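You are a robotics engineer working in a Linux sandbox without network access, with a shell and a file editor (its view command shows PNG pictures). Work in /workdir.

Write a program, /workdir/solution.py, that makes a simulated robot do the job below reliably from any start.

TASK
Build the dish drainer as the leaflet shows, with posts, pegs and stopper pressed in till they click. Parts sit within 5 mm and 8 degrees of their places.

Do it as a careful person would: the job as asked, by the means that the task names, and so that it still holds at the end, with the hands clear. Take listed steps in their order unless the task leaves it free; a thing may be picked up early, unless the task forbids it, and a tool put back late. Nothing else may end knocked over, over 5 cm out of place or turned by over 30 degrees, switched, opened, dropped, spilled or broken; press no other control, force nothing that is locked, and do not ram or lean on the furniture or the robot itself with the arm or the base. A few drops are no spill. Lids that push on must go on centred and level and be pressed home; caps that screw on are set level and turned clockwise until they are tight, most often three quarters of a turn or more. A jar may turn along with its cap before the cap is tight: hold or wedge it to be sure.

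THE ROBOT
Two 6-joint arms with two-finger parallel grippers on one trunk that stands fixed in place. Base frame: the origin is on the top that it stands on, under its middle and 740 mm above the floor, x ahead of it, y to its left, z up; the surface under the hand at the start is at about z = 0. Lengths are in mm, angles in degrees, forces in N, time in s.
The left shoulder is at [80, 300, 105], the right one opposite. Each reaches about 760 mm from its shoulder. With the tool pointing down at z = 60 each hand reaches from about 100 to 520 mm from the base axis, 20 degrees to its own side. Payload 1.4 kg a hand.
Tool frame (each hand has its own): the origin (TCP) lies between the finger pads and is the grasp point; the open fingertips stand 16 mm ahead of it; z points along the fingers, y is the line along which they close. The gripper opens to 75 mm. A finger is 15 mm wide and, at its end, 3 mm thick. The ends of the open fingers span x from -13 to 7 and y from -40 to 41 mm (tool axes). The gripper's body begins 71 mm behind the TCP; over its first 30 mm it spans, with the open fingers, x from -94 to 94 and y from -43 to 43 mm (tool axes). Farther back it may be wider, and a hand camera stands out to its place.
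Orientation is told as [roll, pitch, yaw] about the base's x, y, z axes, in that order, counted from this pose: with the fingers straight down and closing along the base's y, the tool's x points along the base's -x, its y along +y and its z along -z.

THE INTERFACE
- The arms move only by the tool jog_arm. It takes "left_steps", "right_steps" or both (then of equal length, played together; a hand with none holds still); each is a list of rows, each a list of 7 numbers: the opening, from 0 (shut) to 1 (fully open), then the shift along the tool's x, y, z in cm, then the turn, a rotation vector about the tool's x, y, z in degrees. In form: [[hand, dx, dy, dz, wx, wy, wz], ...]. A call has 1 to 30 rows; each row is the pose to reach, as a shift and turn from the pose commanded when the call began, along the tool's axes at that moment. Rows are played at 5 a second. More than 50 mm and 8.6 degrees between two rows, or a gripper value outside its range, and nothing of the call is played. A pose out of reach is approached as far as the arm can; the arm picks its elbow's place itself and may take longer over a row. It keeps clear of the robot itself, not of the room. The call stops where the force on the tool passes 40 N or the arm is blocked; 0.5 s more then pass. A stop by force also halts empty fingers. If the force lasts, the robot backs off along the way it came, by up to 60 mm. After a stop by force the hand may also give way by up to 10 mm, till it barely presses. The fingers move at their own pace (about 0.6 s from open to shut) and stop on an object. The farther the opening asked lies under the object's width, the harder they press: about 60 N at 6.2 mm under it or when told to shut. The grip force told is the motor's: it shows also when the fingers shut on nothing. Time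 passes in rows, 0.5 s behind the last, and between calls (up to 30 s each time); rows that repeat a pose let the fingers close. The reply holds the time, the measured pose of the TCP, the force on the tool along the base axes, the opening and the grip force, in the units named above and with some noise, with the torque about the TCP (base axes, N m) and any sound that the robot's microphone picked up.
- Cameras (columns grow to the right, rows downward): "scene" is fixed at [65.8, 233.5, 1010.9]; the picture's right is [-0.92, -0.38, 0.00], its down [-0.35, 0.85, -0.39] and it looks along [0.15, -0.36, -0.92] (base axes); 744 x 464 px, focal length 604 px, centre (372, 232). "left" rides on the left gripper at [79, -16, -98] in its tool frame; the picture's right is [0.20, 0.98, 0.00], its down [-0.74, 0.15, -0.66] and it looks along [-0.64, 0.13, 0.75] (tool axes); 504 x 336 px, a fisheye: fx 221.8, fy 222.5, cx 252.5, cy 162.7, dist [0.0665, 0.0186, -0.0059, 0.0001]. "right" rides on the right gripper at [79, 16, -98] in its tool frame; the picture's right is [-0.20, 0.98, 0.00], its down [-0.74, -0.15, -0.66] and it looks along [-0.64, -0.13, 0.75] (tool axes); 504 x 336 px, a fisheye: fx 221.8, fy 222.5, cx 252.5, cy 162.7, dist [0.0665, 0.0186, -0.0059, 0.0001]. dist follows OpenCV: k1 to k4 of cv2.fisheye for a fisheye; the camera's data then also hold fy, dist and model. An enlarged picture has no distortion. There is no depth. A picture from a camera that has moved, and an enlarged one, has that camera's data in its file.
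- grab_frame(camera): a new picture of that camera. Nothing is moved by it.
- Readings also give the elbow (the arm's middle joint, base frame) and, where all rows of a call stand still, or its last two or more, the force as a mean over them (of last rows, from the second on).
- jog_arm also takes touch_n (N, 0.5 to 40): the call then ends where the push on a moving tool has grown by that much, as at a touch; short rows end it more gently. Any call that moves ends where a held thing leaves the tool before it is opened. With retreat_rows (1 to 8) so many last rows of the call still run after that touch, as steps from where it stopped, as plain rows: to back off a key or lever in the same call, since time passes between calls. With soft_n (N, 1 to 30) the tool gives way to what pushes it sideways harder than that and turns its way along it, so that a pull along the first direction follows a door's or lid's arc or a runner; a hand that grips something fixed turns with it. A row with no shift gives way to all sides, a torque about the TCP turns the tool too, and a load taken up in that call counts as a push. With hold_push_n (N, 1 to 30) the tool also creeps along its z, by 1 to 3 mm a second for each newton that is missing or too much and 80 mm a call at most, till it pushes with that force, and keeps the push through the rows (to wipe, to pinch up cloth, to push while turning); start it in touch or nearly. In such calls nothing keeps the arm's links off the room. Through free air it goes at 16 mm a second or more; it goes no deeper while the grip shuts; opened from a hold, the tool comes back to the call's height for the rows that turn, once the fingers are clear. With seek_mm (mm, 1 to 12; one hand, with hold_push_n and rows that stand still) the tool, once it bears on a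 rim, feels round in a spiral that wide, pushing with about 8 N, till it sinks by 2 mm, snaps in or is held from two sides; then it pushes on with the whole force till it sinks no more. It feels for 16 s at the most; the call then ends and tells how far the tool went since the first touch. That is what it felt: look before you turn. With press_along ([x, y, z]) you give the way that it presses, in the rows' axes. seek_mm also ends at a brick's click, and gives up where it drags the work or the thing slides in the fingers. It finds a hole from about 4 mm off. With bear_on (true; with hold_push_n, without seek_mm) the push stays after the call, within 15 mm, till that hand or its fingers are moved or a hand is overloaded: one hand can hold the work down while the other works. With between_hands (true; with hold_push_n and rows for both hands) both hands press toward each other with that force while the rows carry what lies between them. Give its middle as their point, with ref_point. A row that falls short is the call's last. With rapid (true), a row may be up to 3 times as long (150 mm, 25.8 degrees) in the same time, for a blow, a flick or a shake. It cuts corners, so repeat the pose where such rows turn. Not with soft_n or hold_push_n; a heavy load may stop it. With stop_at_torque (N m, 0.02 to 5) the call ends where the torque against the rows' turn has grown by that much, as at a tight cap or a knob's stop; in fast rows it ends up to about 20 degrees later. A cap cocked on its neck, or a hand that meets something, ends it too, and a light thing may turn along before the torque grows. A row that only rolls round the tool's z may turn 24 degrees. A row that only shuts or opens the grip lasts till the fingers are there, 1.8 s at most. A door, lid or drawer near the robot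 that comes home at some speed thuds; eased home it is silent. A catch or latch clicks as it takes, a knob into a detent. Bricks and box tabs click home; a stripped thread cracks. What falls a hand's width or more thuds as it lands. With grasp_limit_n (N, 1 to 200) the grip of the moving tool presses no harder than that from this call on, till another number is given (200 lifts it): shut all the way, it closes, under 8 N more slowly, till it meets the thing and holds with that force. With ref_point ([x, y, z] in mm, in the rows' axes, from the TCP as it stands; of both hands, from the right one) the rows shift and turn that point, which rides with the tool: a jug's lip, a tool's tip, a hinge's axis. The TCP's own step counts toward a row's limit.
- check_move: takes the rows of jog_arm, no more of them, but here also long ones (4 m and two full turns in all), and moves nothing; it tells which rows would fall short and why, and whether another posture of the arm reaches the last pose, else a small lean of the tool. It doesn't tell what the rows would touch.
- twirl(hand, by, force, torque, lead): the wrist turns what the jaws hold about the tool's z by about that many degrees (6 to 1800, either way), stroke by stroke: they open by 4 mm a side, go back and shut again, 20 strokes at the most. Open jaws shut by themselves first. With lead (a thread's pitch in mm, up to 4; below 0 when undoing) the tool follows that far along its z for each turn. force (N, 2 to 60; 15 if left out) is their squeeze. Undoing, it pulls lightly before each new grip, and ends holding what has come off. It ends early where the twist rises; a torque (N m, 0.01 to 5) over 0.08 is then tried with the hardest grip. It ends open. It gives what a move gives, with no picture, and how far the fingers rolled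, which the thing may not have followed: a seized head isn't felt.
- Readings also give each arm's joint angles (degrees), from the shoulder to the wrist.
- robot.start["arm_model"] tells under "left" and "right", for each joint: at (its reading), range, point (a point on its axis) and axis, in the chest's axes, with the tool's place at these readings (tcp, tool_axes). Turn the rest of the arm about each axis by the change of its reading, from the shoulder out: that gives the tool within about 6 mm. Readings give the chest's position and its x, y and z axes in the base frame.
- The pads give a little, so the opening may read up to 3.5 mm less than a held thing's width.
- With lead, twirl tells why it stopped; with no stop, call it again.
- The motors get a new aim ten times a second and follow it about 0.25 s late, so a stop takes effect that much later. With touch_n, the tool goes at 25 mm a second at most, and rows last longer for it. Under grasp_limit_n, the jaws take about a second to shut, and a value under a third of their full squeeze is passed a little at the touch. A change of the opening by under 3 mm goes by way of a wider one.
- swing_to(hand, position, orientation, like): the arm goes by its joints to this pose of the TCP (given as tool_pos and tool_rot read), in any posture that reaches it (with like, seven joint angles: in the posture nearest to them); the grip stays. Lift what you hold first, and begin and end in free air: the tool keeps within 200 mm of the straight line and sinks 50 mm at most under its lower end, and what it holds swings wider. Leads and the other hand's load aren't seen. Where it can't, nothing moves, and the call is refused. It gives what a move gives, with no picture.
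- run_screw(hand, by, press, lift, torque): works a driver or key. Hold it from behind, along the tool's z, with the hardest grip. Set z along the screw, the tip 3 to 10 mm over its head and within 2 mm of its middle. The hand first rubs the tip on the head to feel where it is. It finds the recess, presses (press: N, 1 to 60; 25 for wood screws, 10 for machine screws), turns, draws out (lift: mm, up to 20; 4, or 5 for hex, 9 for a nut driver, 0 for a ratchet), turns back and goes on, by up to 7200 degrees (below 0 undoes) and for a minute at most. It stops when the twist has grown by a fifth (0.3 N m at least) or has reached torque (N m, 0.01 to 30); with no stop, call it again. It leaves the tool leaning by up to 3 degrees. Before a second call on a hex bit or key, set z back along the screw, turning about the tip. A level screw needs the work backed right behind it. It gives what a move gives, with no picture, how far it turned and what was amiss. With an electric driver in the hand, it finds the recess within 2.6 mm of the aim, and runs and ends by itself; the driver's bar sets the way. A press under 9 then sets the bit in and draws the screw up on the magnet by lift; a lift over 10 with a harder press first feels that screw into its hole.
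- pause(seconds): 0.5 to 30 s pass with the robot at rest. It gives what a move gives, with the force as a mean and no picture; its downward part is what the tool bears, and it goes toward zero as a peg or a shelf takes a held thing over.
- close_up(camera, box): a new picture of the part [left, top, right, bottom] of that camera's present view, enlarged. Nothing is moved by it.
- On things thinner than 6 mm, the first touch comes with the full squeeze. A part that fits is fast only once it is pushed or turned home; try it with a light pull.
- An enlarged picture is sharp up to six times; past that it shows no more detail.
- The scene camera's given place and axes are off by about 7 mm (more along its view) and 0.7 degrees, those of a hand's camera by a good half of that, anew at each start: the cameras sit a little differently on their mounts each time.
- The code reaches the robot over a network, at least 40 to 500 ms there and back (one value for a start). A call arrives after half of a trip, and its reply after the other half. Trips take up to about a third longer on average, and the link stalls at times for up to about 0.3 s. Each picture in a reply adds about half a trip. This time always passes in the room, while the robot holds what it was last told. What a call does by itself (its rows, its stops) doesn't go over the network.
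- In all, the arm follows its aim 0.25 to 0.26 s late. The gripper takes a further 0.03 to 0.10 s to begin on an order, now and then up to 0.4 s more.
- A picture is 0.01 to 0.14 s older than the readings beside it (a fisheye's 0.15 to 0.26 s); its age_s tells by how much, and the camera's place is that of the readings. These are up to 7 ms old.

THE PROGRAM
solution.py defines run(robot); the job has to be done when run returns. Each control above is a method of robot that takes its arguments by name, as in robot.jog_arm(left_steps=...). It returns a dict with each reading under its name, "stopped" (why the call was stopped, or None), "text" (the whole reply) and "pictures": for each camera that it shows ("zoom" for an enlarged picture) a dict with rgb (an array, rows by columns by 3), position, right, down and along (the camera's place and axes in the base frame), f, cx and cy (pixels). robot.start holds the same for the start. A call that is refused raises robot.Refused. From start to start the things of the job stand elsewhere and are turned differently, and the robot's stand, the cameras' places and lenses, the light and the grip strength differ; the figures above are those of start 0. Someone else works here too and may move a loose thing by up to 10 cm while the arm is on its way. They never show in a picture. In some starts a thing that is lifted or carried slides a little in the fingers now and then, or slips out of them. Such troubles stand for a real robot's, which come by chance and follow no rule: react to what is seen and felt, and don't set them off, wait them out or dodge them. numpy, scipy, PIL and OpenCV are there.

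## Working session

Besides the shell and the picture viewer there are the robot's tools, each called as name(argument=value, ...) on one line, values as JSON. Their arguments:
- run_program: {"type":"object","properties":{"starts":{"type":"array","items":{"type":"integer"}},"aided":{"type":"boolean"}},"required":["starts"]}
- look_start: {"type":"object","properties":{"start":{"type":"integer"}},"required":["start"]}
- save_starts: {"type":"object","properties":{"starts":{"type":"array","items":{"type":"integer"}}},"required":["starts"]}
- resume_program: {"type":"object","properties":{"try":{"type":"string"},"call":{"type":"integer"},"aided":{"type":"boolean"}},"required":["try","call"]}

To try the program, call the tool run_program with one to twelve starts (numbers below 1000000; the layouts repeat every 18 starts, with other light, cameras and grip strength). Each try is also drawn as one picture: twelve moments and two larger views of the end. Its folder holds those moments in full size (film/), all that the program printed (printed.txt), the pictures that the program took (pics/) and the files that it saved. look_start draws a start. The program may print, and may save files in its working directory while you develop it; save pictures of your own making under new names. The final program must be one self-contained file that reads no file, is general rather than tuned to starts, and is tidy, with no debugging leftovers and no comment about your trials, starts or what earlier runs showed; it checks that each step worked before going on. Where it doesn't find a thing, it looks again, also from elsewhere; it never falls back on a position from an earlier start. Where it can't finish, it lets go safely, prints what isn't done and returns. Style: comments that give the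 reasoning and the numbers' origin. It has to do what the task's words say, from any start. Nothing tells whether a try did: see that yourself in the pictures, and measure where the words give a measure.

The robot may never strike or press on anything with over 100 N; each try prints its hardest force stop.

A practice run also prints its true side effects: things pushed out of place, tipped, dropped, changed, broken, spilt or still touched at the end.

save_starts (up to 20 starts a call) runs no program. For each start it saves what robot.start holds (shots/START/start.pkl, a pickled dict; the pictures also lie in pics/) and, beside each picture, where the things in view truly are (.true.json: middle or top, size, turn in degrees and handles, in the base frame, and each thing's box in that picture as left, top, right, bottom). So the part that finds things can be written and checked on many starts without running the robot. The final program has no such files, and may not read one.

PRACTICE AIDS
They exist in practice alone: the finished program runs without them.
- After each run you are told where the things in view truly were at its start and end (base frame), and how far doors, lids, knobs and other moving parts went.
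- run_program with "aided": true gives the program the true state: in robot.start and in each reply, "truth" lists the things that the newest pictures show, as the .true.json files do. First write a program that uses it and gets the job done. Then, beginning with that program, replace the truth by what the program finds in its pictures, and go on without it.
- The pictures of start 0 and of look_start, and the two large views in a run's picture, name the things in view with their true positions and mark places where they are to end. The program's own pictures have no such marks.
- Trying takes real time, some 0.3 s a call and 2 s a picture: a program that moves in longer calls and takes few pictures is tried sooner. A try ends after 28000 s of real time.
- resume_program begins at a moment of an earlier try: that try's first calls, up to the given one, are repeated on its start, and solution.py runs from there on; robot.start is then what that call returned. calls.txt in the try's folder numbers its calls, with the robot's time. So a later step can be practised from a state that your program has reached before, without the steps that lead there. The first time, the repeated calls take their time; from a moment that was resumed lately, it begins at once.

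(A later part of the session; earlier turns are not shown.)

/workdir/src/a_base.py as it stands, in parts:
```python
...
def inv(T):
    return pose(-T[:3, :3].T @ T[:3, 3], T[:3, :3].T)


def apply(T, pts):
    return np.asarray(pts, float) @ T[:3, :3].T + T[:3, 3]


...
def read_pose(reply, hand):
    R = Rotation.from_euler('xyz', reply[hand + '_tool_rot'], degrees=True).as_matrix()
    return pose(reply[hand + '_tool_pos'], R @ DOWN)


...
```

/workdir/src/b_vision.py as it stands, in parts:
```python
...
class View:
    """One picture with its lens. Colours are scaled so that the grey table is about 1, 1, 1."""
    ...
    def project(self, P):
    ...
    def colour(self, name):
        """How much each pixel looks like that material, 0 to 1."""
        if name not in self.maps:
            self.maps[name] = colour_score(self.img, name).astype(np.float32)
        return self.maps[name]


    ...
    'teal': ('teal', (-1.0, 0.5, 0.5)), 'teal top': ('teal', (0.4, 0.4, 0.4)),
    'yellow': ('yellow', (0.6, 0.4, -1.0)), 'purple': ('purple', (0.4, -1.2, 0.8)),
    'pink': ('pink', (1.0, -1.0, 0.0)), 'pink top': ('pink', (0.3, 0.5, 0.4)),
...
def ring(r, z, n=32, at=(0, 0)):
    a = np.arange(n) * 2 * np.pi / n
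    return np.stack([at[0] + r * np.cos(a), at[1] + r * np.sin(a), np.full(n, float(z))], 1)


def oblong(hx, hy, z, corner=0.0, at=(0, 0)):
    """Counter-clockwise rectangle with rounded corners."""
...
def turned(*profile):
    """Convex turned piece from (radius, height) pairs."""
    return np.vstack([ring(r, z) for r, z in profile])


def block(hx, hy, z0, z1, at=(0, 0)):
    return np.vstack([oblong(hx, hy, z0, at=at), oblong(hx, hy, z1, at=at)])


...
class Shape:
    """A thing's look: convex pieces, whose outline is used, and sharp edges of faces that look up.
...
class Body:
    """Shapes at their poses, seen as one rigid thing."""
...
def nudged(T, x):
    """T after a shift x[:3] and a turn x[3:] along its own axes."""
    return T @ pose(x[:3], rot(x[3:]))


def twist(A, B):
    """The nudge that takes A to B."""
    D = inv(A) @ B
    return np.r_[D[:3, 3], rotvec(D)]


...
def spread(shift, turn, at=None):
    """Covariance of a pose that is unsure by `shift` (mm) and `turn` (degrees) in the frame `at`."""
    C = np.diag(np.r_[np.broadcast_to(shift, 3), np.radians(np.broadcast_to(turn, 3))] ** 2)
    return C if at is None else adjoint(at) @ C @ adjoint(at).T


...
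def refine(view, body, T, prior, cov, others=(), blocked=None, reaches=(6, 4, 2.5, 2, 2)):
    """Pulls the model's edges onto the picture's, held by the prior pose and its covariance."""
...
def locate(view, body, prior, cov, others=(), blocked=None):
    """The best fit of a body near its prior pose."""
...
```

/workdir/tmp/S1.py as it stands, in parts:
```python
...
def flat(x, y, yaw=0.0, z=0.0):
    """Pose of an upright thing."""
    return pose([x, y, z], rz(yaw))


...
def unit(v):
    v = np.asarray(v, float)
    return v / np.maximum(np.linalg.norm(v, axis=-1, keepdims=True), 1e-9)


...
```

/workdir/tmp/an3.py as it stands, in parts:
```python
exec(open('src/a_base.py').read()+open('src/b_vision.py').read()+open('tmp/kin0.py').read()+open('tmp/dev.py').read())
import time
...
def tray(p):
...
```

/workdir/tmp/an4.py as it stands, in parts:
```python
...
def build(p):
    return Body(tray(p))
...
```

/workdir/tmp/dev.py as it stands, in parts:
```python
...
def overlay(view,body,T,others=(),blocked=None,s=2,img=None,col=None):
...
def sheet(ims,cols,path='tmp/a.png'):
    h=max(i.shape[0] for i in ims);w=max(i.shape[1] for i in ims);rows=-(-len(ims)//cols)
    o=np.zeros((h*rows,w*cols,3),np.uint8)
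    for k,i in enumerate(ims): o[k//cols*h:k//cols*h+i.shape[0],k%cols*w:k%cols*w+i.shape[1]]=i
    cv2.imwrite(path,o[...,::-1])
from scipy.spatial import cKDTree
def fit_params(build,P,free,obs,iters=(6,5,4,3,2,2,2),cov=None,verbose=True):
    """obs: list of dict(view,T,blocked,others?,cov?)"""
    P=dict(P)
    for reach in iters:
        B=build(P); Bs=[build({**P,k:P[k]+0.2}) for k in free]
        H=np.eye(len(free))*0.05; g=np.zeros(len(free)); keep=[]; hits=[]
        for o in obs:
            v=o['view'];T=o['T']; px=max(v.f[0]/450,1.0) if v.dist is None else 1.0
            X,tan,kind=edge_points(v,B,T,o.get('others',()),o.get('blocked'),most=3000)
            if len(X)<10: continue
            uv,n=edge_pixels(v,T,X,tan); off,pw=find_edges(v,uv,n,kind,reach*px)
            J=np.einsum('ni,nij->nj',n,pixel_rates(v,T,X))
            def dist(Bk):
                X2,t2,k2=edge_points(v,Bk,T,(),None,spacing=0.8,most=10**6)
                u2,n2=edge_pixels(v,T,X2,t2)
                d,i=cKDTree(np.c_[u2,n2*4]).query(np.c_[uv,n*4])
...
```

View /workdir/tmp/a.png

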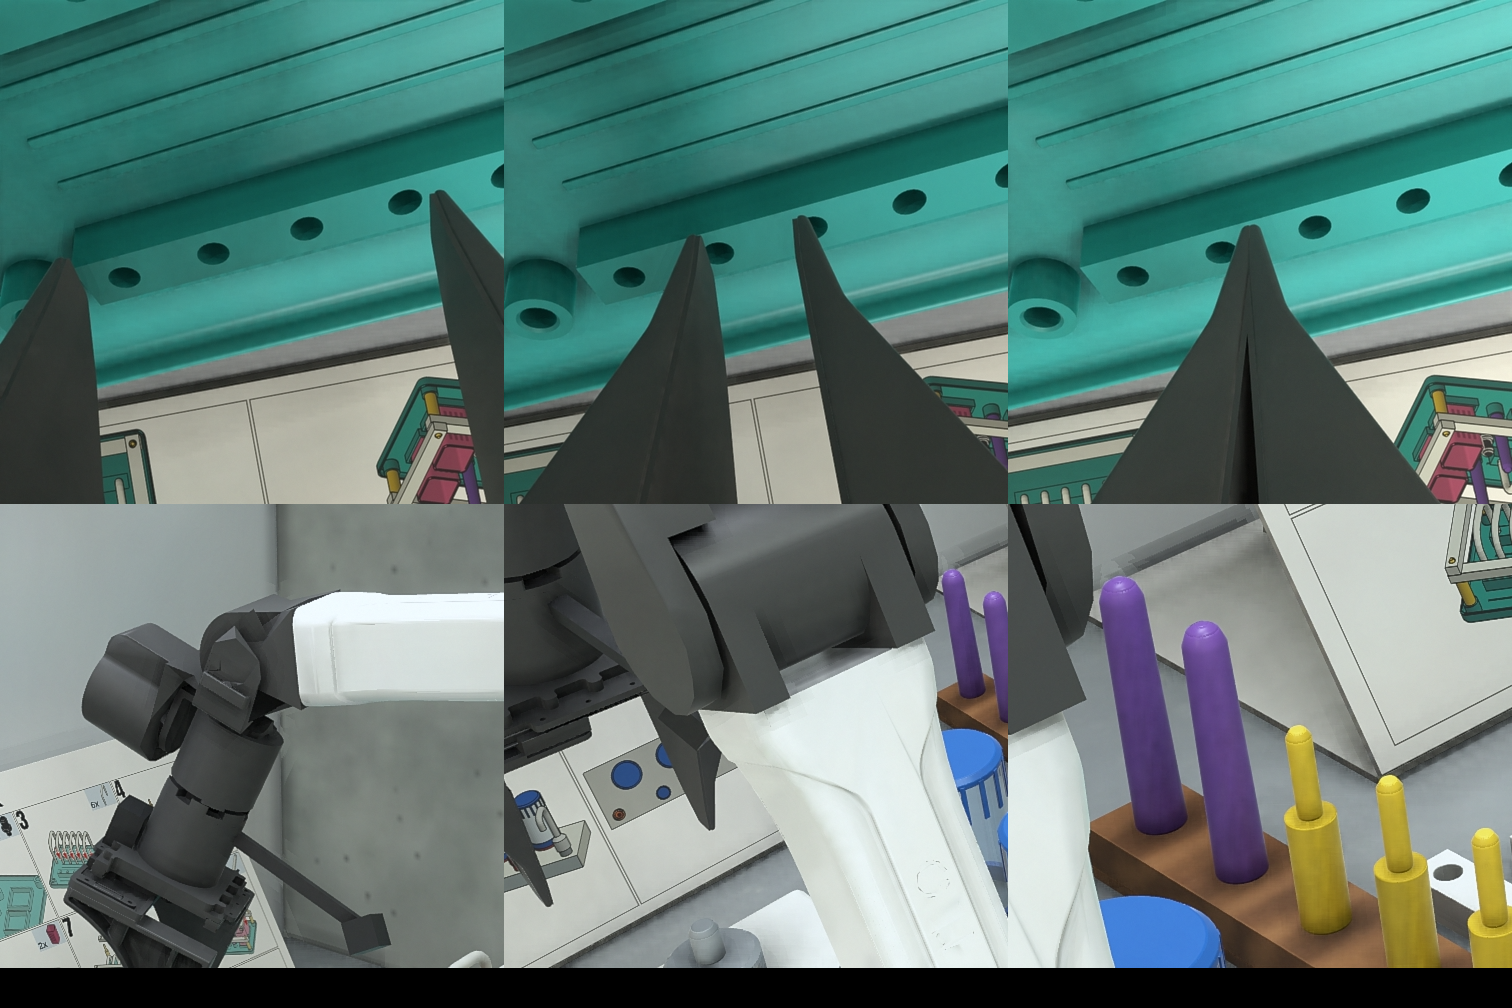

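View /workdir/tmp/b.png

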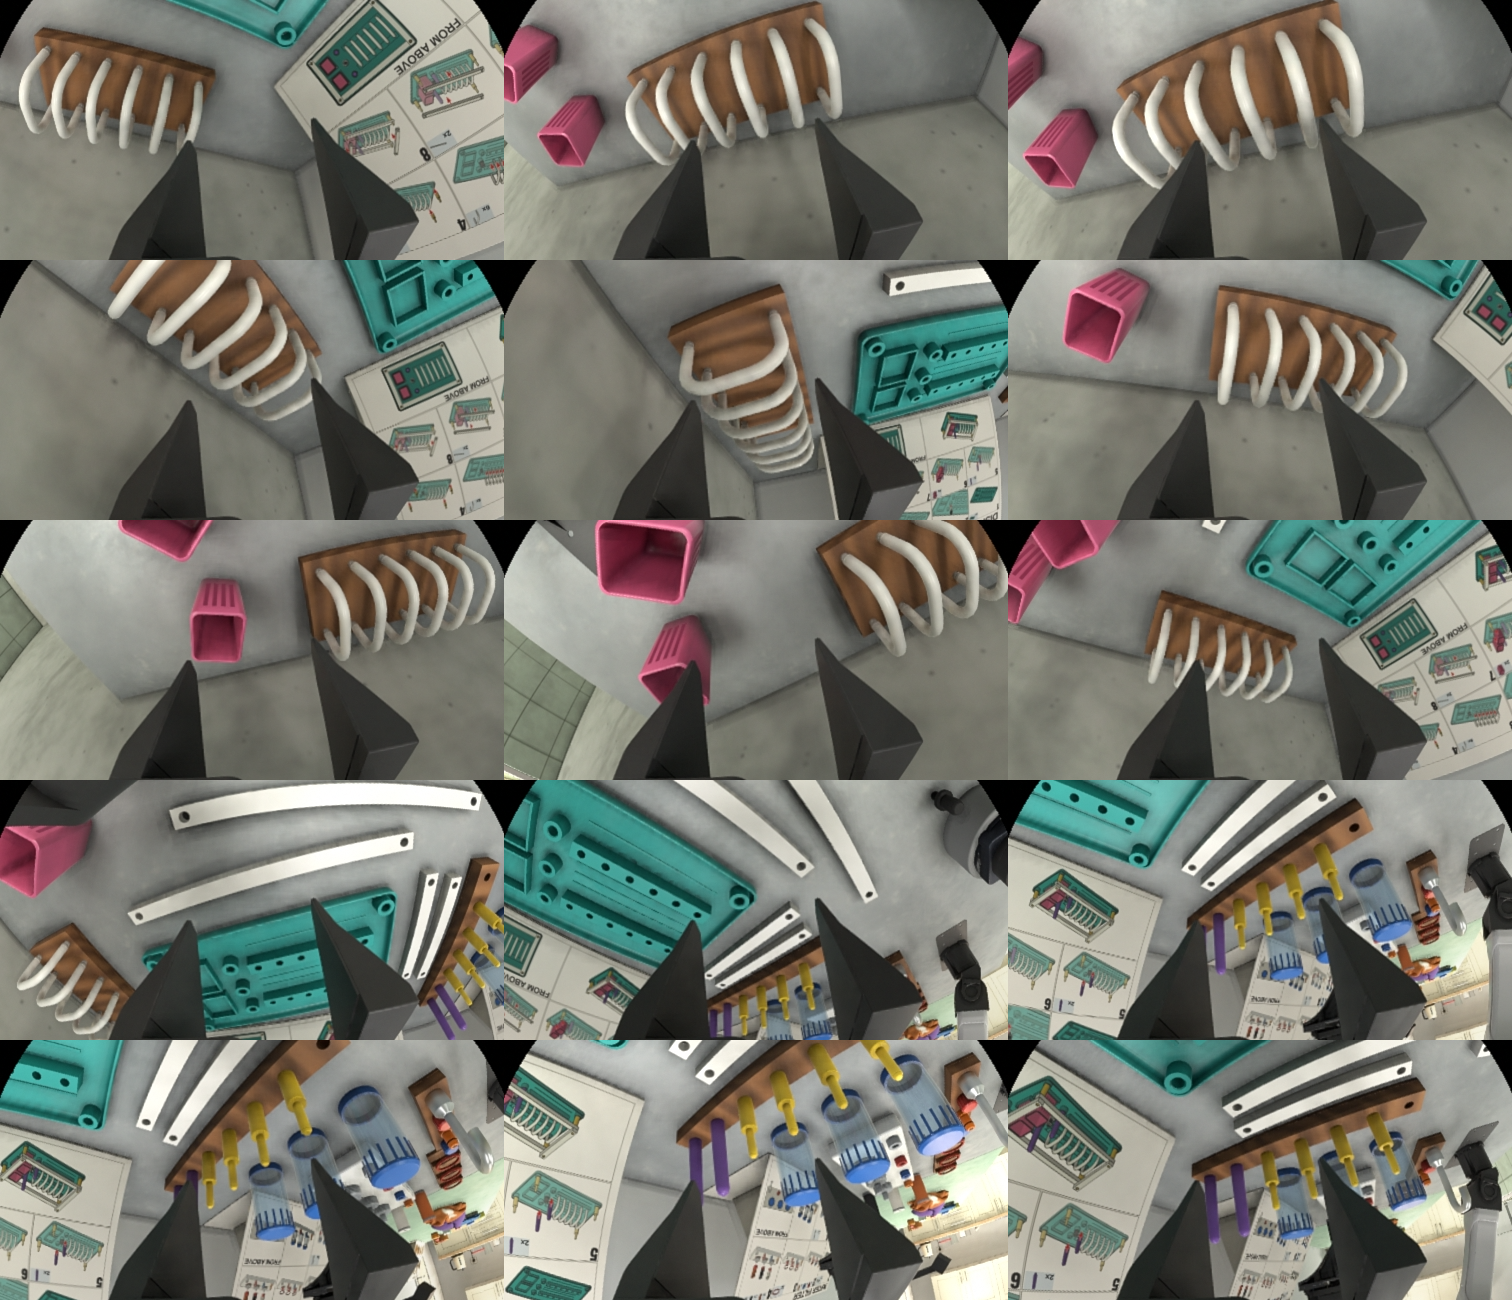

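```bash
cd /workdir
python3 - <<'E'
s=open('tmp/dev.py').read()
s=s.replace("""        B=build(P); Bs=[build({**P,k:P[k]+0.2}) for k in free]
""","""        cache={}
""").replace("""            v=o['view'];T=o['T']; px""","""            key=o.get('key')
            if key not in cache:
                a=() if key is None else (key,)
                cache[key]=build(P,*a),[build({**P,k:P[k]+0.2},*a) for k in free]
            B,Bs=cache[key]
            v=o['view'];T=o['T']; px""").replace("H=np.eye(len(free))*0.05; g=np.zeros(len(free));","H=np.eye(len(free))*stiff; g=np.array([P00[k]-P[k] for k in free],float)*stiff;").replace("cov=None,verbose=True):","stiff=0.05,verbose=True):").replace("    P=dict(P)\n","    P00=dict(P);P=dict(P)\n")
open('tmp/dev.py','w').write(s)
E
cat > tmp/pre.py <<'E'
exec(open('src/a_base.py').read()+open('src/b_vision.py').read()+open('tmp/kin0.py').read()+open('tmp/dev.py').read())
E
cat > tmp/an7.py <<'E'
exec(open('tmp/pre.py').read())
log=pickle.load(open('runs/007_start5/log.pkl','rb'))
# cross-sections: z, front x, back x, front thickness, back thickness
P0=dict(f0=4,b0=-3,t0=1.5,f1=1,b1=-17,t1=6,z1=-3,f2=-22,b2=-62,t2=30,z2=-58,y0=0,zm=6,bm=-12,fm=4,tm=3.5)
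def fingers(p,w):
    out=[]
    for s in(-1,1):
        def sec(z,f,b,t): return np.array([[x,s*(w/2+p['y0']+y),z] for x in(f,b) for y in(0,t)])
        a,m,b,c=sec(16,p['f0'],p['b0'],p['t0']),sec(p['zm'],p['fm'],p['bm'],p['tm']),sec(p['z1'],p['f1'],p['b1'],p['t1']),sec(p['z2'],p['f2'],p['b2'],p['t2'])
        out+=[np.vstack([a,m,b]),np.vstack([b,c])]
    return Body(Shape('black',out))
obs=[]
def add(pic,Tr,w,gain=None):
    v=View(pic,gain); T=inv(v.given)@Tr
    blk=np.zeros((v.h,v.w),bool); blk[int(v.project(apply(T,[-10,0,-40]))[1]):]=True
    obs.append(dict(view=v,T=T,prior=T,cov=spread(3,0.3),key=w,blocked=blk))
for i in range(0,18):
    s=pickle.load(open(f'shots/{i}/start.pkl','rb'))
    for h in('left','right'): add(s['pictures'][h],read_pose(s,h),75)
M=inv(read_pose(log[0][1],'right'))@View(log[0][1]['pictures']['right']).given
for i,(t,r) in enumerate(log):
    if t=='fing':
        w=log[i-1][1]['right_grip_width']; print(w); v=View(r['pictures']['right'])
        add(r['pictures']['right'],v.given@inv(M),w); add(log[i+1][1]['pictures']['zoom'],v.given@inv(M),w,v.gain)
for o in obs: o['T']=locate(o['view'],fingers(P0,o['key']),o['T'],o['cov'],blocked=o['blocked']).T
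P=fit_params(fingers,P0,list(P0),obs,iters=(10,8,6,5,4,3,2,2),stiff=0.3)
tw=np.array([twist(o['prior'],o['T']) for o in obs])*[1,1,1,57,57,57]
print(tw[:36:2].mean(0),tw[1:36:2].mean(0),tw[:36].std(0)); print(tw[36:],tw[11])
sheet([overlay(o['view'],fingers(P,o['key']),o['T'],blocked=o['blocked'],s=1) for o in (obs[-7],obs[-3],obs[-1])]+[overlay(o['view'],fingers(P,o['key']),o['T'],blocked=o['blocked'],s=1.5)[100:,126:630] for o in (obs[0],obs[7],obs[-4])],3)
E
time python3 tmp/an7.py
```

```text
74.9
45.2
19.0
0.0
10 [0.44 1.28] 3.2931050815487564
8 [0.52 0.97] 13.060698166599124
6 [0.58 0.79] 5.048233824230708
5 [0.63 0.7 ] 2.462747855140211
4 [0.66 0.61] 1.5280708659651
3 [0.68 0.5 ] 0.9821149328722608
2 [0.69 0.38] 0.6768546280421134
2 [0.69 0.38] 0.6387322803059718
f0=4.85(0.32) b0=-6.19(0.36) t0=2.79(0.11) f1=4.23(0.36) b1=-18.39(0.37) t1=4.74(0.16) z1=2.95(0.19) f2=2.53(0.52) b2=-59.55(0.60) t2=28.12(0.29) z2=-60.19(0.31) y0=0.56(0.07) zm=9.13(0.30) bm=-12.00(1.83) fm=5.07(0.36) tm=4.32(0.10)
[ 0.46 -0.06  0.64 -0.   -0.01  0.04] [ 1.   -0.2   0.21 -0.   -0.03 -0.03] [3.29 3.   4.2  0.1  0.04 0.1 ]
[[ 3.18 -1.43  0.93  0.09 -0.04 -0.07]
 [ 2.76 -1.35  0.34  0.53 -0.09 -0.31]
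 [ 1.98 -1.69  2.43  0.   -0.01 -0.09]
 [ 1.81 -1.7   2.39 -0.07  0.31 -0.15]
 [ 1.42 -1.64  2.42 -0.06  0.02 -0.  ]
 [-0.31 -2.09  5.27 -0.11  0.24  0.14]
 [-0.52 -2.34 -0.5   0.09 -0.05 -0.01]
 [-1.   -2.31 -1.    0.01 -0.08 -0.03]] [ 3.08 -1.45  0.86  0.05 -0.05 -0.05]
real	0m21.008s
user	0m25.297s
sys	0m0.725s
```

View /workdir/tmp/a.png

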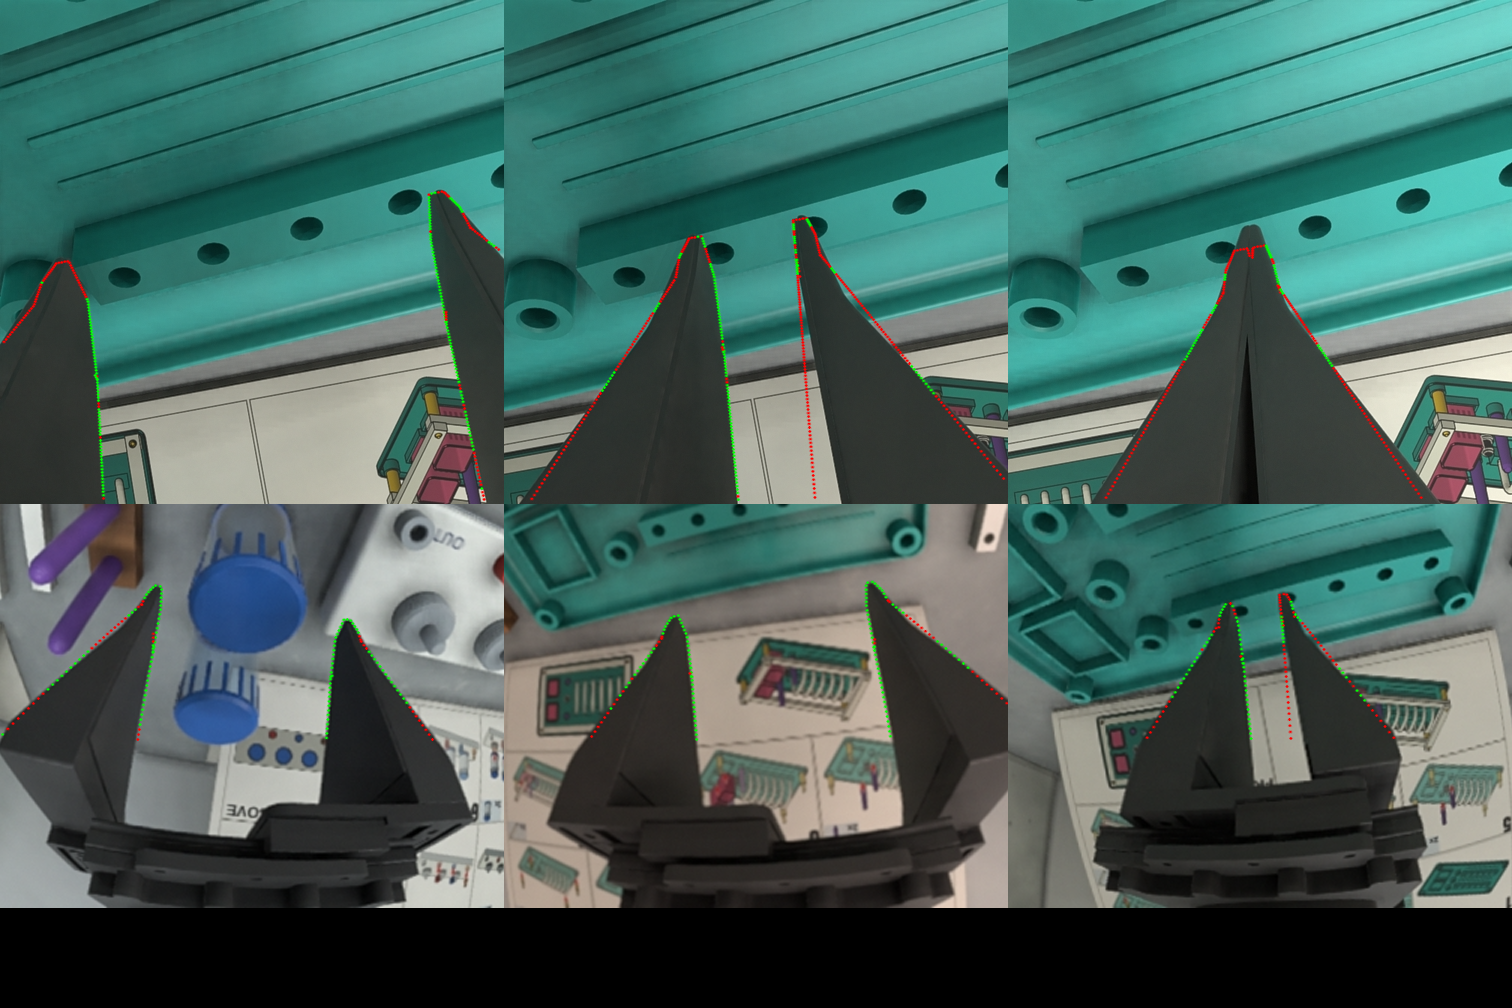

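```bash
cd /workdir; cat > tmp/an8.py <<'E'
src=open('tmp/an7.py').read()
exec(src[:src.index("for o in obs: o['T']=locate")])
from scipy.optimize import least_squares
Z={75:obs[-7],19:obs[-3],0:obs[-1]}; T=nudged(obs[-7]['prior'],np.array([3.1,-1.45,0.9,0,0,0]))
def tri(cl):
    r=least_squares(lambda p:np.concatenate([Z[w]['view'].project(apply(T,[p[0],s*(w/2+p[1]),p[2]]))-uv for w,s,uv in cl]),[0,0,0.]); print(r.x,np.abs(r.fun).max()); return r.x
A=tri([(75,1,(436,191)),(75,-1,(64,258)),(19,-1,(192,236)),(19,1,(296,216))])
B=tri([(75,-1,(88,290)),(75,1,(431,236)),(19,-1,(208,263))])
C=tri([(19,-1,(146,330)),(19,1,(342,296)),(0,-1,(203,318)),(0,1,(278,316))])
V=dict(a=A+[0,-.7,0],a2=A+[0,.7,0],b=B,c=C,d=C*[1,0,1],e=[-50,0,-58],f=[-12,32,-58],g=[-12,2,-58],h=[-60,30,-58],k=[B[0]-(16-C[2])*0.45,0,C[2]],m=B+[0,3,0])
P0={k+c:float(x) for k,v in V.items() for c,x in zip('xyz',v)}
def fingers(p,w):
    out=[]
    for s in(-1,1):
        g=lambda names:np.array([[p[k+'x'],s*(w/2+p[k+'y']),p[k+'z']] for k in names.split()])
        out+=[g('a a2 b m c d k'),g('c d k e f g h')]
    return Body(Shape('black',out))
for o in obs[36:]: o['T']=nudged(o['prior'],np.array([3.1,-1.45,0.9,0,0,0])); o['prior']=o['T']; o['cov']=spread(0.03,0.01); o['w']=2
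free=[k for k in P0 if k[0] not in 'hm' and k not in('ez','fz','gz','kz','dz')]
P=fit_params(fingers,P0,free,obs[36:],iters=(12,10,8,6,5,4,3,2,2),stiff=0.3)
for o in obs[:36]: o['T']=locate(o['view'],fingers(P,o['key']),o['T'],o['cov'],blocked=o['blocked']).T
P=fit_params(fingers,P,free,obs,iters=(3,2,2,2),stiff=0.3)
tw=np.array([twist(o['prior'],o['T']) for o in obs])*[1,1,1,57,57,57]
print(tw[:36:2].mean(0),tw[1:36:2].mean(0),tw[:36].std(0),tw[11]); print({k:[round(P[k+c],1) for c in 'xyz'] for k in V})
sheet([overlay(o['view'],fingers(P,o['key']),o['T'],blocked=o['blocked'],s=1)[170:] for o in (obs[-7],obs[-3],obs[-1])]+[overlay(o['view'],fingers(P,o['key']),o['T'],blocked=o['blocked'],s=1.5)[150:,126:630] for o in (obs[0],obs[7],obs[-4])],3)
E
time python3 tmp/an8.py | grep -v '('
```

```text
74.9
45.2
19.0
0.0
[ 4.27  1.8  16.61] 2.282041890017865
[-6.13  0.74 18.35] 5.958810297003993
[  4.26   7.3  -12.13] 7.15211774665795
12 [0.22 2.29] 14.0922763854004
10 [0.46 1.27] 2.553160925260126
8 [0.65 0.88] 2.553497138759277
6 [0.65 0.8 ] 1.6253031400139584
5 [0.69 0.71] 1.6253420241829573
4 [0.67 0.65] 1.7680773692355947
3 [0.7  0.54] 1.768101201943766
2 [0.66 0.46] 3.3181918870704794
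2 [0.64 0.45] 0.8776065568290536
3 [0.86 0.34] 0.8044484004680156
2 [0.87 0.27] 0.33777516938853575
2 [0.87 0.27] 0.24628893233431867
2 [0.87 0.27] 0.216060558933428
[ 0.79 -0.18  0.58 -0.04  0.   -0.02] [ 1.3  -0.06  0.17  0.06 -0.06  0.03] [3.24 2.97 4.15 0.18 0.12 0.1 ] [ 3.3  -1.27  1.01  0.25  0.01 -0.03]
real	0m20.612s
user	0m24.386s
sys	0m0.552s
```

View /workdir/tmp/a.png

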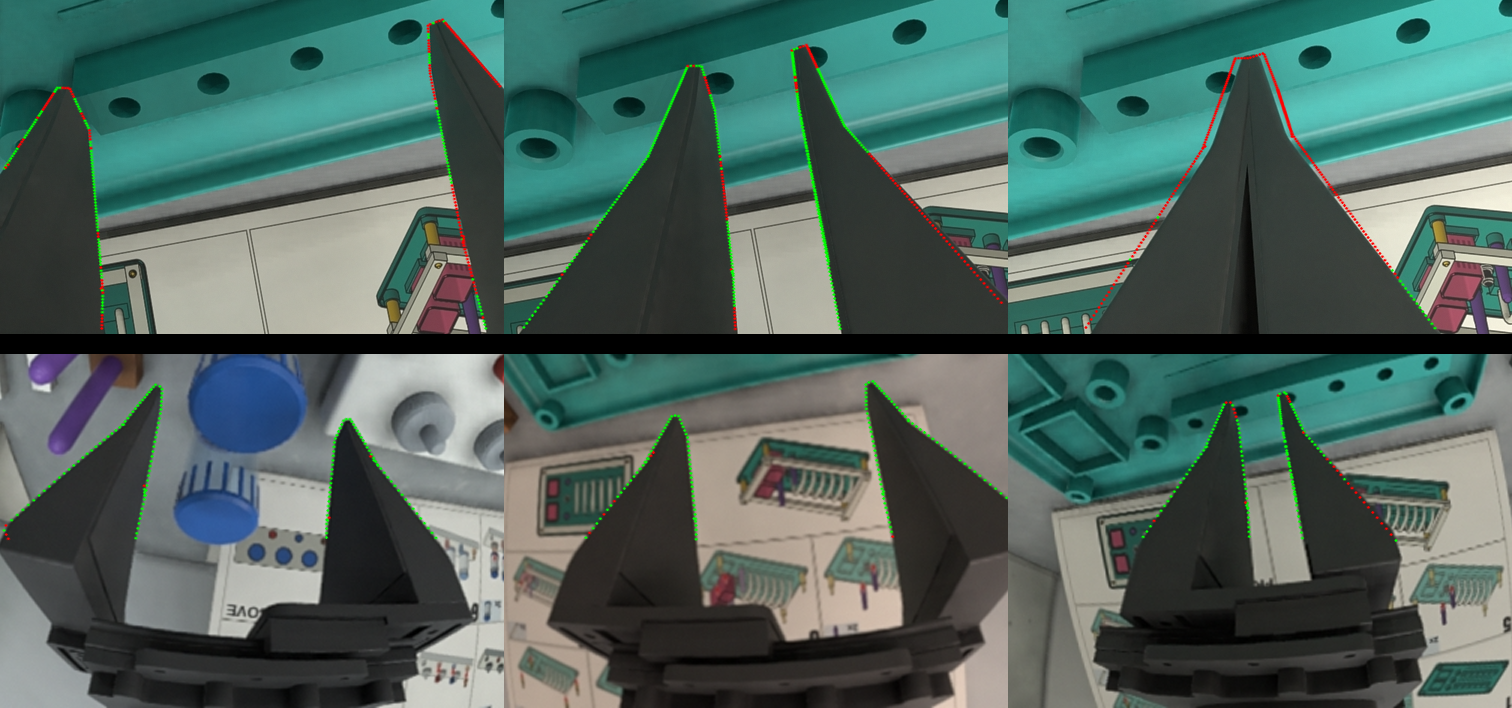

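```bash
cd /workdir; sed -i "s/^free=\[k for k in P0 if k\[0\]/obs=obs[:-2]\nfree=[k for k in P0 if k[0]/; /^sheet/d; s/print({k:\[round(P\[k+c\],1)/print({k:[round(float(P[k+c]),1)/" tmp/an8.py; python3 tmp/an8.py | tail -4 | cut -c1-600 | grep -v '(0'
cat > tmp/an9.py <<'E'
exec(open('tmp/pre.py').read())
log=pickle.load(open('runs/007_start5/log.pkl','rb')); log8=pickle.load(open('runs/005_start8/log.pkl','rb'))
def tube(path,r,n=12):
    """pieces along a path in the y-z plane"""
    path=np.array(path); t=unit(np.gradient(path,axis=0)); a=np.arange(n)*2*np.pi/n
    rings=[p+r*(np.cos(a)[:,None]*[1,0,0]+np.sin(a)[:,None]*np.cross(d,[1,0,0])) for p,d in zip(path,t)]
    return [np.vstack(rings[i:i+2]) for i in range(len(path)-1)]
def hoop(p):
    a=np.linspace(0,np.pi,13); e=2/p['n']
    arch=[[0,p['ay']*np.sign(np.cos(x))*abs(np.cos(x))**e,p['zl']+(p['zt']-p['zl'])*abs(np.sin(x))**e] for x in a]
    path=[[0,p['ay'],p['zs']],[0,p['ay'],p['zs']+1]]+arch+[[0,-p['ay'],p['zs']+1],[0,-p['ay'],p['zs']]]
    return Shape('white',tube(path,p['r'])+[turned((4,16),(4,p['zs']))+[0,s*40,0] for s in(-1,1)])
R0=dict(ay=40,n=2.5,zl=45,zt=79,zs=20,r=5,hx=110,hy=50,h=21,pitch=36)
def rack(p):
    H=hoop(p)
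    return Body(Shape('wood',[block(p['hx'],p['hy'],0,p['h'])],low=True),*[(H,flat((i-2.5)*p['pitch'],0,0,5)) for i in range(6)])
H0=dict(hx=154,hy=20,h=21,rb=8,zb=62,rp=4,zc=88,rt=2.5,zt=92,g0=8,g1=6.5,gz=107,gt=113,gr=3,z0=21,cx=0)
def holder(p):
    post=Shape('yellow',[turned((p['rb'],p['z0']),(p['rb'],p['zb'])),turned((p['rp'],p['zb']),(p['rp'],p['zc']),(p['rt'],p['zt']))])
    peg=Shape('purple',[turned((p['g0'],p['z0']),(p['g1'],p['gz']),(p['g1']*.85,(p['gz']+p['gt'])/2),(p['gr'],p['gt']))])
    return Body(Shape('wood',[block(p['hx'],p['hy'],0,p['h'],at=(p['cx'],0))],low=True),*[(post if i<5 else peg,flat((i-3)*44,0)) for i in range(1,7)])
def dark(v): return cv2.dilate(cv2.morphologyEx((v.colour('black')>0.5).astype(np.uint8),cv2.MORPH_OPEN,np.ones((9,9))),np.ones((7,7)))>0
M=inv(read_pose(log[0][1],'right'))@View(log[0][1]['pictures']['right']).given
parts=[View(r['pictures']['right']) for t,r in log if t=='part']
pz=[View(r['pictures']['zoom'],parts[k].gain) for k,r in zip((4,12,14),[r for t,r in log if t=='pzoom'])]
g=View(log[0][1]['pictures']['scene']).gain; sz=[View(r['pictures']['zoom'],g) for t,r in log if t=='zoom']
g=View(log8[0][1]['pictures']['scene']).gain; sz8=[View(r['pictures']['zoom'],g) for t,r in log8 if t=='zoom']
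def mk(v,B,W,hand=True):
    blk=dark(v) if hand else None
    cov=spread(6,2.5,inv(W)@v.given@inv(M)) if hand else spread(6,0.6,inv(W)@v.given)
    T=inv(v.given)@W; f=locate(v,B,T,cov,blocked=blk); print('%.2f'%f.share,end=' ')
    return dict(view=v,T=f.T,blocked=blk,cov=cov,prior=T)
if __name__=='__main__':
    W=flat(349,-541,4); obs=[mk(v,rack(R0),W) for v in [parts[k] for k in(0,1,2,3,4,5,6,8)]+pz[:1]]
    R=fit_params(rack,R0,[k for k in R0 if k not in('pitch',)],obs,iters=(8,7,6,5,4,3,2,2),stiff=0.3)
    ims=[overlay(o['view'],rack(R),o['T'],blocked=o['blocked'],s=s)[:420,c:c+504] for o,s,c in ((obs[2],1.8,180),(obs[5],2,380),(obs[-1],1,0))]
    W=flat(386,32,-1); obs=[mk(v,holder(H0),W) for v in [parts[k] for k in(11,12,13,14)]+pz[1:]]+[mk(sz[2],holder(H0),W,0)]
    H=fit_params(holder,H0,list(H0),obs,iters=(8,7,6,5,4,3,2,2),stiff=0.3)
    ims+=[overlay(o['view'],holder(H),o['T'],blocked=o['blocked'],s=s)[:420,c:c+504] for o,s,c in ((obs[2],1.8,250),(obs[-2],1,0),(obs[-1],1,120))]
    sheet(ims,3)
E
time python3 tmp/an9.py
```

```text
2 [0.91 0.23] 1.9357782080550618
[ 0.89 -0.17  0.4   0.11  0.01 -0.05] [ 1.4  -0.08  0.04 -0.1  -0.07  0.07] [3.26 2.97 4.13 0.19 0.11 0.12] [ 3.45 -1.3   0.84  0.07 -0.07  0.02]
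{'a': [5.3, -0.1, 14.5], 'a2': [5.2, 3.0, 15.6], 'b': [-6.5, 0.0, 14.6], 'c': [5.1, 8.0, -12.0], 'd': [8.6, 1.0, -12.1], 'e': [-57.9, 3.1, -58.0], 'f': [4.9, 27.4, -58.0], 'g': [-12.0, 2.0, -58.0], 'h': [-60.0, 30.0, -58.0], 'k': [-30.5, 0.7, -12.1], 'm': [-6.1, 3.7, 18.4]}
0.57 0.65 0.60 0.53 0.34 0.62 0.50 0.51 0.34 8 [0.53 0.98] 1.6708723401905003
7 [0.55 0.84] 0.6214511952403948
6 [0.57 0.74] 0.6787955791578101
5 [0.59 0.63] 0.5587581914588989
4 [0.62 0.53] 0.44402539665086616
3 [0.63 0.43] 0.29101004079319237
2 [0.64 0.34] 0.23024725714487757
2 [0.64 0.33] 0.12590573585204332
ay=40.10(0.06) n=2.81(0.02) zl=45.57(0.20) zt=77.31(0.11) zs=20.37(0.13) r=4.90(0.02) hx=106.51(0.46) hy=49.55(0.14) h=23.66(0.43)
0.63 0.69 0.58 0.62 0.72 0.58 0.68 8 [0.72 0.56] 4.162160060303762
7 [0.8 0.4] 0.9580476321468849
6 [0.81 0.37] 0.6237488509030928
5 [0.82 0.33] 0.39495371128888895
4 [0.82 0.28] 1.482757350233962
3 [0.82 0.24] 0.5828861840864107
2 [0.83 0.21] 0.28647779548663194
2 [0.84 0.21] 0.09960959005408368
hx=149.93(0.29) hy=17.61(0.26) h=21.39(0.64) rb=8.09(0.03) zb=60.97(0.55) rp=4.13(0.04) zc=89.04(0.55) rt=2.59(0.25) zt=91.88(0.55) g0=8.61(0.32) g1=7.20(0.26) gz=106.58(1.21) gt=112.74(0.97) gr=2.76(1.28) z0=22.16(0.57) cx=-0.17(0.29)
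real	0m31.673s
user	0m34.677s
sys	0m0.309s
```

View /workdir/tmp/a.png

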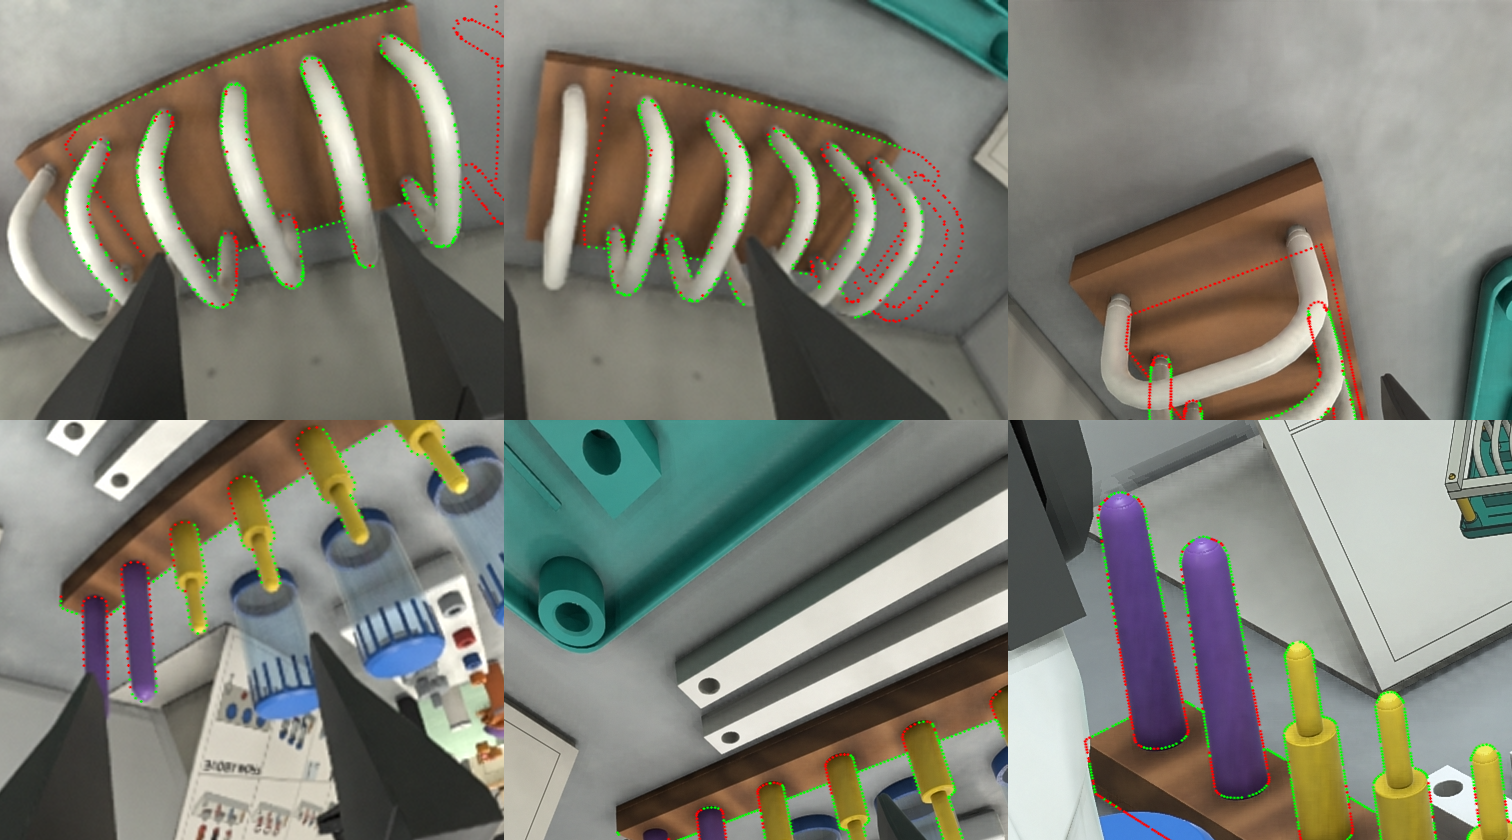

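```bash
cd /workdir; sed -i "s/'purple': ('purple', (0.4, -1.2, 0.8))/'purple': ('purple', (0.8, -2.4, 1.6))/" src/b_vision.py; cat > tmp/an10.py <<'E'
__name__='x'
exec(open('tmp/an9.py').read())
def hoop(p):
    half=[[p['y0'],p['zs']],[p['y0'],p['zs']+1],[p['y1'],42],[p['y2'],54],[p['y3'],63],[p['y4'],p['z4']],[p['y5'],p['z5']],[20,p['z6']],[10,p['z7']]]
    path=[[0,y,z] for y,z in half]+[[0,0,p['z8']]]+[[0,-y,z] for y,z in half[::-1]]
    return Shape('white',tube(path,p['r'])+[turned((4,16),(4,p['zs']))+[0,s*40,0] for s in(-1,1)])
R0=dict(y0=40,y1=40,y2=39.8,y3=37.8,y4=33.5,z4=69,y5=28,z5=73,z6=76,z7=77.5,z8=78,zs=20,r=5,hx=106,hy=50,h=21,pitch=36)
W=flat(313,-543.5,4); obs=[mk(v,rack(R0),W) for v in [parts[k] for k in(0,1,2,3,4,5,6,8)]+pz[:1]]+[mk(sz8[5],rack(R0),flat(334,-335,17)@flat(8,28),0)]
R=fit_params(rack,R0,[k for k in R0 if k not in('pitch',)],obs,iters=(5,4,3,2,2,2),stiff=0.3,verbose=0)
ims=[overlay(o['view'],rack(R),o['T'],blocked=o['blocked'],s=s)[r:r+400,c:c+504] for o,s,c,r in ((obs[2],1.8,180,0),(obs[-2],1,0,100))]
C0=dict(hx=23,hy=27,cr=6,bx=21.5,by=25.5,br=4,zr=78,wx=22,wy=26,zw=76,ix=20,iy=24,ir=4,zi=79.5)
def cup(p):
    return Body(Shape('pink',[np.vstack([oblong(p['bx'],p['by'],0,p['br']),oblong(p['wx'],p['wy'],p['zw'],p['br'])]),np.vstack([oblong(p['hx'],p['hy'],p['zr']-1,p['cr']),oblong(p['hx'],p['hy'],p['zr']+.5,p['cr']),oblong(p['hx']-1.5,p['hy']-1.5,80,p['cr']-1.5)])],[(oblong(p['ix'],p['iy'],p['zi'],p['ir'])[::-1],'pink top')]))
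obs=[mk(parts[k],cup(C0),flat(109,-419,40)) for k in(7,9)]+[mk(parts[k],cup(C0),flat(48,-505,-19)) for k in(6,7)]+[mk(parts[k],cup(C0),flat(109,-523,-21)) for k in(1,2,5)]+[mk(sz8[6],cup(C0),flat(79,-136+26,-133),0)]
obs=[o for o in obs if refine(o['view'],cup(C0),o['T'],o['prior'],o['cov'],blocked=o['blocked']).share>0.45]
C=fit_params(cup,C0,[k for k in C0 if k not in('hx','hy')],obs,iters=(5,4,3,2,2,2),stiff=0.5,verbose=0)
ims+=[overlay(obs[-1]['view'],cup(C),obs[-1]['T'],s=1)[60:460,100:604],overlay(obs[0]['view'],cup(C),obs[0]['T'],s=2)[:400,:504]]
L0=dict(r=5,e=11,hw=9,h=14)
def rail(p,L): return Body(Shape('white',[block(L/2,9,0,14)],[(oblong(L/2,p['hw'],p['h']),'white')]+[(ring(p['r'],14,at=(s*(L/2-p['e']),0))[::-1],'white') for s in(-1,1)],outline=False))
obs=[dict(mk(parts[k],rail(L0,L),W),key=L) for k in(9,10,11) for L,W in((308,flat(151,-157,85)),(308,flat(210,-245,-86)),(188,flat(336,-54,2)),(188,flat(346,-16,0)))]
obs=[o for o in obs if refine(o['view'],rail(L0,o['key']),o['T'],o['prior'],o['cov'],blocked=o['blocked']).share>0.6]
fit_params(rail,L0,['r','e','hw'],obs,iters=(3,2,2,2),stiff=0.5,verbose=0)
D=pickle.load(open('tmp/res5c.pkl','rb'))
for k in (27,28,30,31,32,33,34,35,36,37,38,39):
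    v=View(D[k][2]); uv=v.project(apply(D[k][3]@inv(flat(412,-67,-92)),[128,215,18])); 
ims.append(np.hstack([cv2.resize(parts[10].rgb[:60,410:470],None,fx=4,fy=4,interpolation=cv2.INTER_CUBIC),cv2.resize(D[30][2]['rgb'][140:200,435:495],None,fx=4,fy=4,interpolation=cv2.INTER_CUBIC)]))
ims.append(sz[3].rgb[:400,100:604])
sheet(ims,3)
E
time python3 tmp/an10.py
```

```text
0.69 0.79 0.76 0.67 0.57 0.81 0.62 0.73 0.54 0.42 y0=39.99(0.06) y1=39.98(0.06) y2=39.78(0.07) y3=37.29(0.08) y4=32.76(0.13) z4=69.17(0.13) y5=28.25(0.15) z5=72.91(0.12) z6=76.58(0.11) z7=77.25(0.10) z8=77.15(0.13) zs=20.24(0.09) r=4.95(0.02) hx=106.06(0.10) hy=49.65(0.13) h=19.85(0.25)
0.74 0.94 0.09 0.73 0.77 0.77 0.80 0.98 cr=6.59(0.43) bx=19.68(0.31) by=24.78(0.38) br=3.51(0.40) zr=77.72(0.27) wx=22.60(0.29) wy=25.99(0.33) zw=76.28(0.51) ix=20.99(0.14) iy=24.68(0.17) ir=5.59(0.49) zi=78.38(0.28)
1.00 1.00 1.00 1.00 1.00 1.00 1.00 1.00 0.00 0.00 1.00 1.00 r=4.77(0.14) e=10.82(0.26) hw=8.85(0.09)
real	0m39.610s
user	0m42.785s
sys	0m0.435s
```

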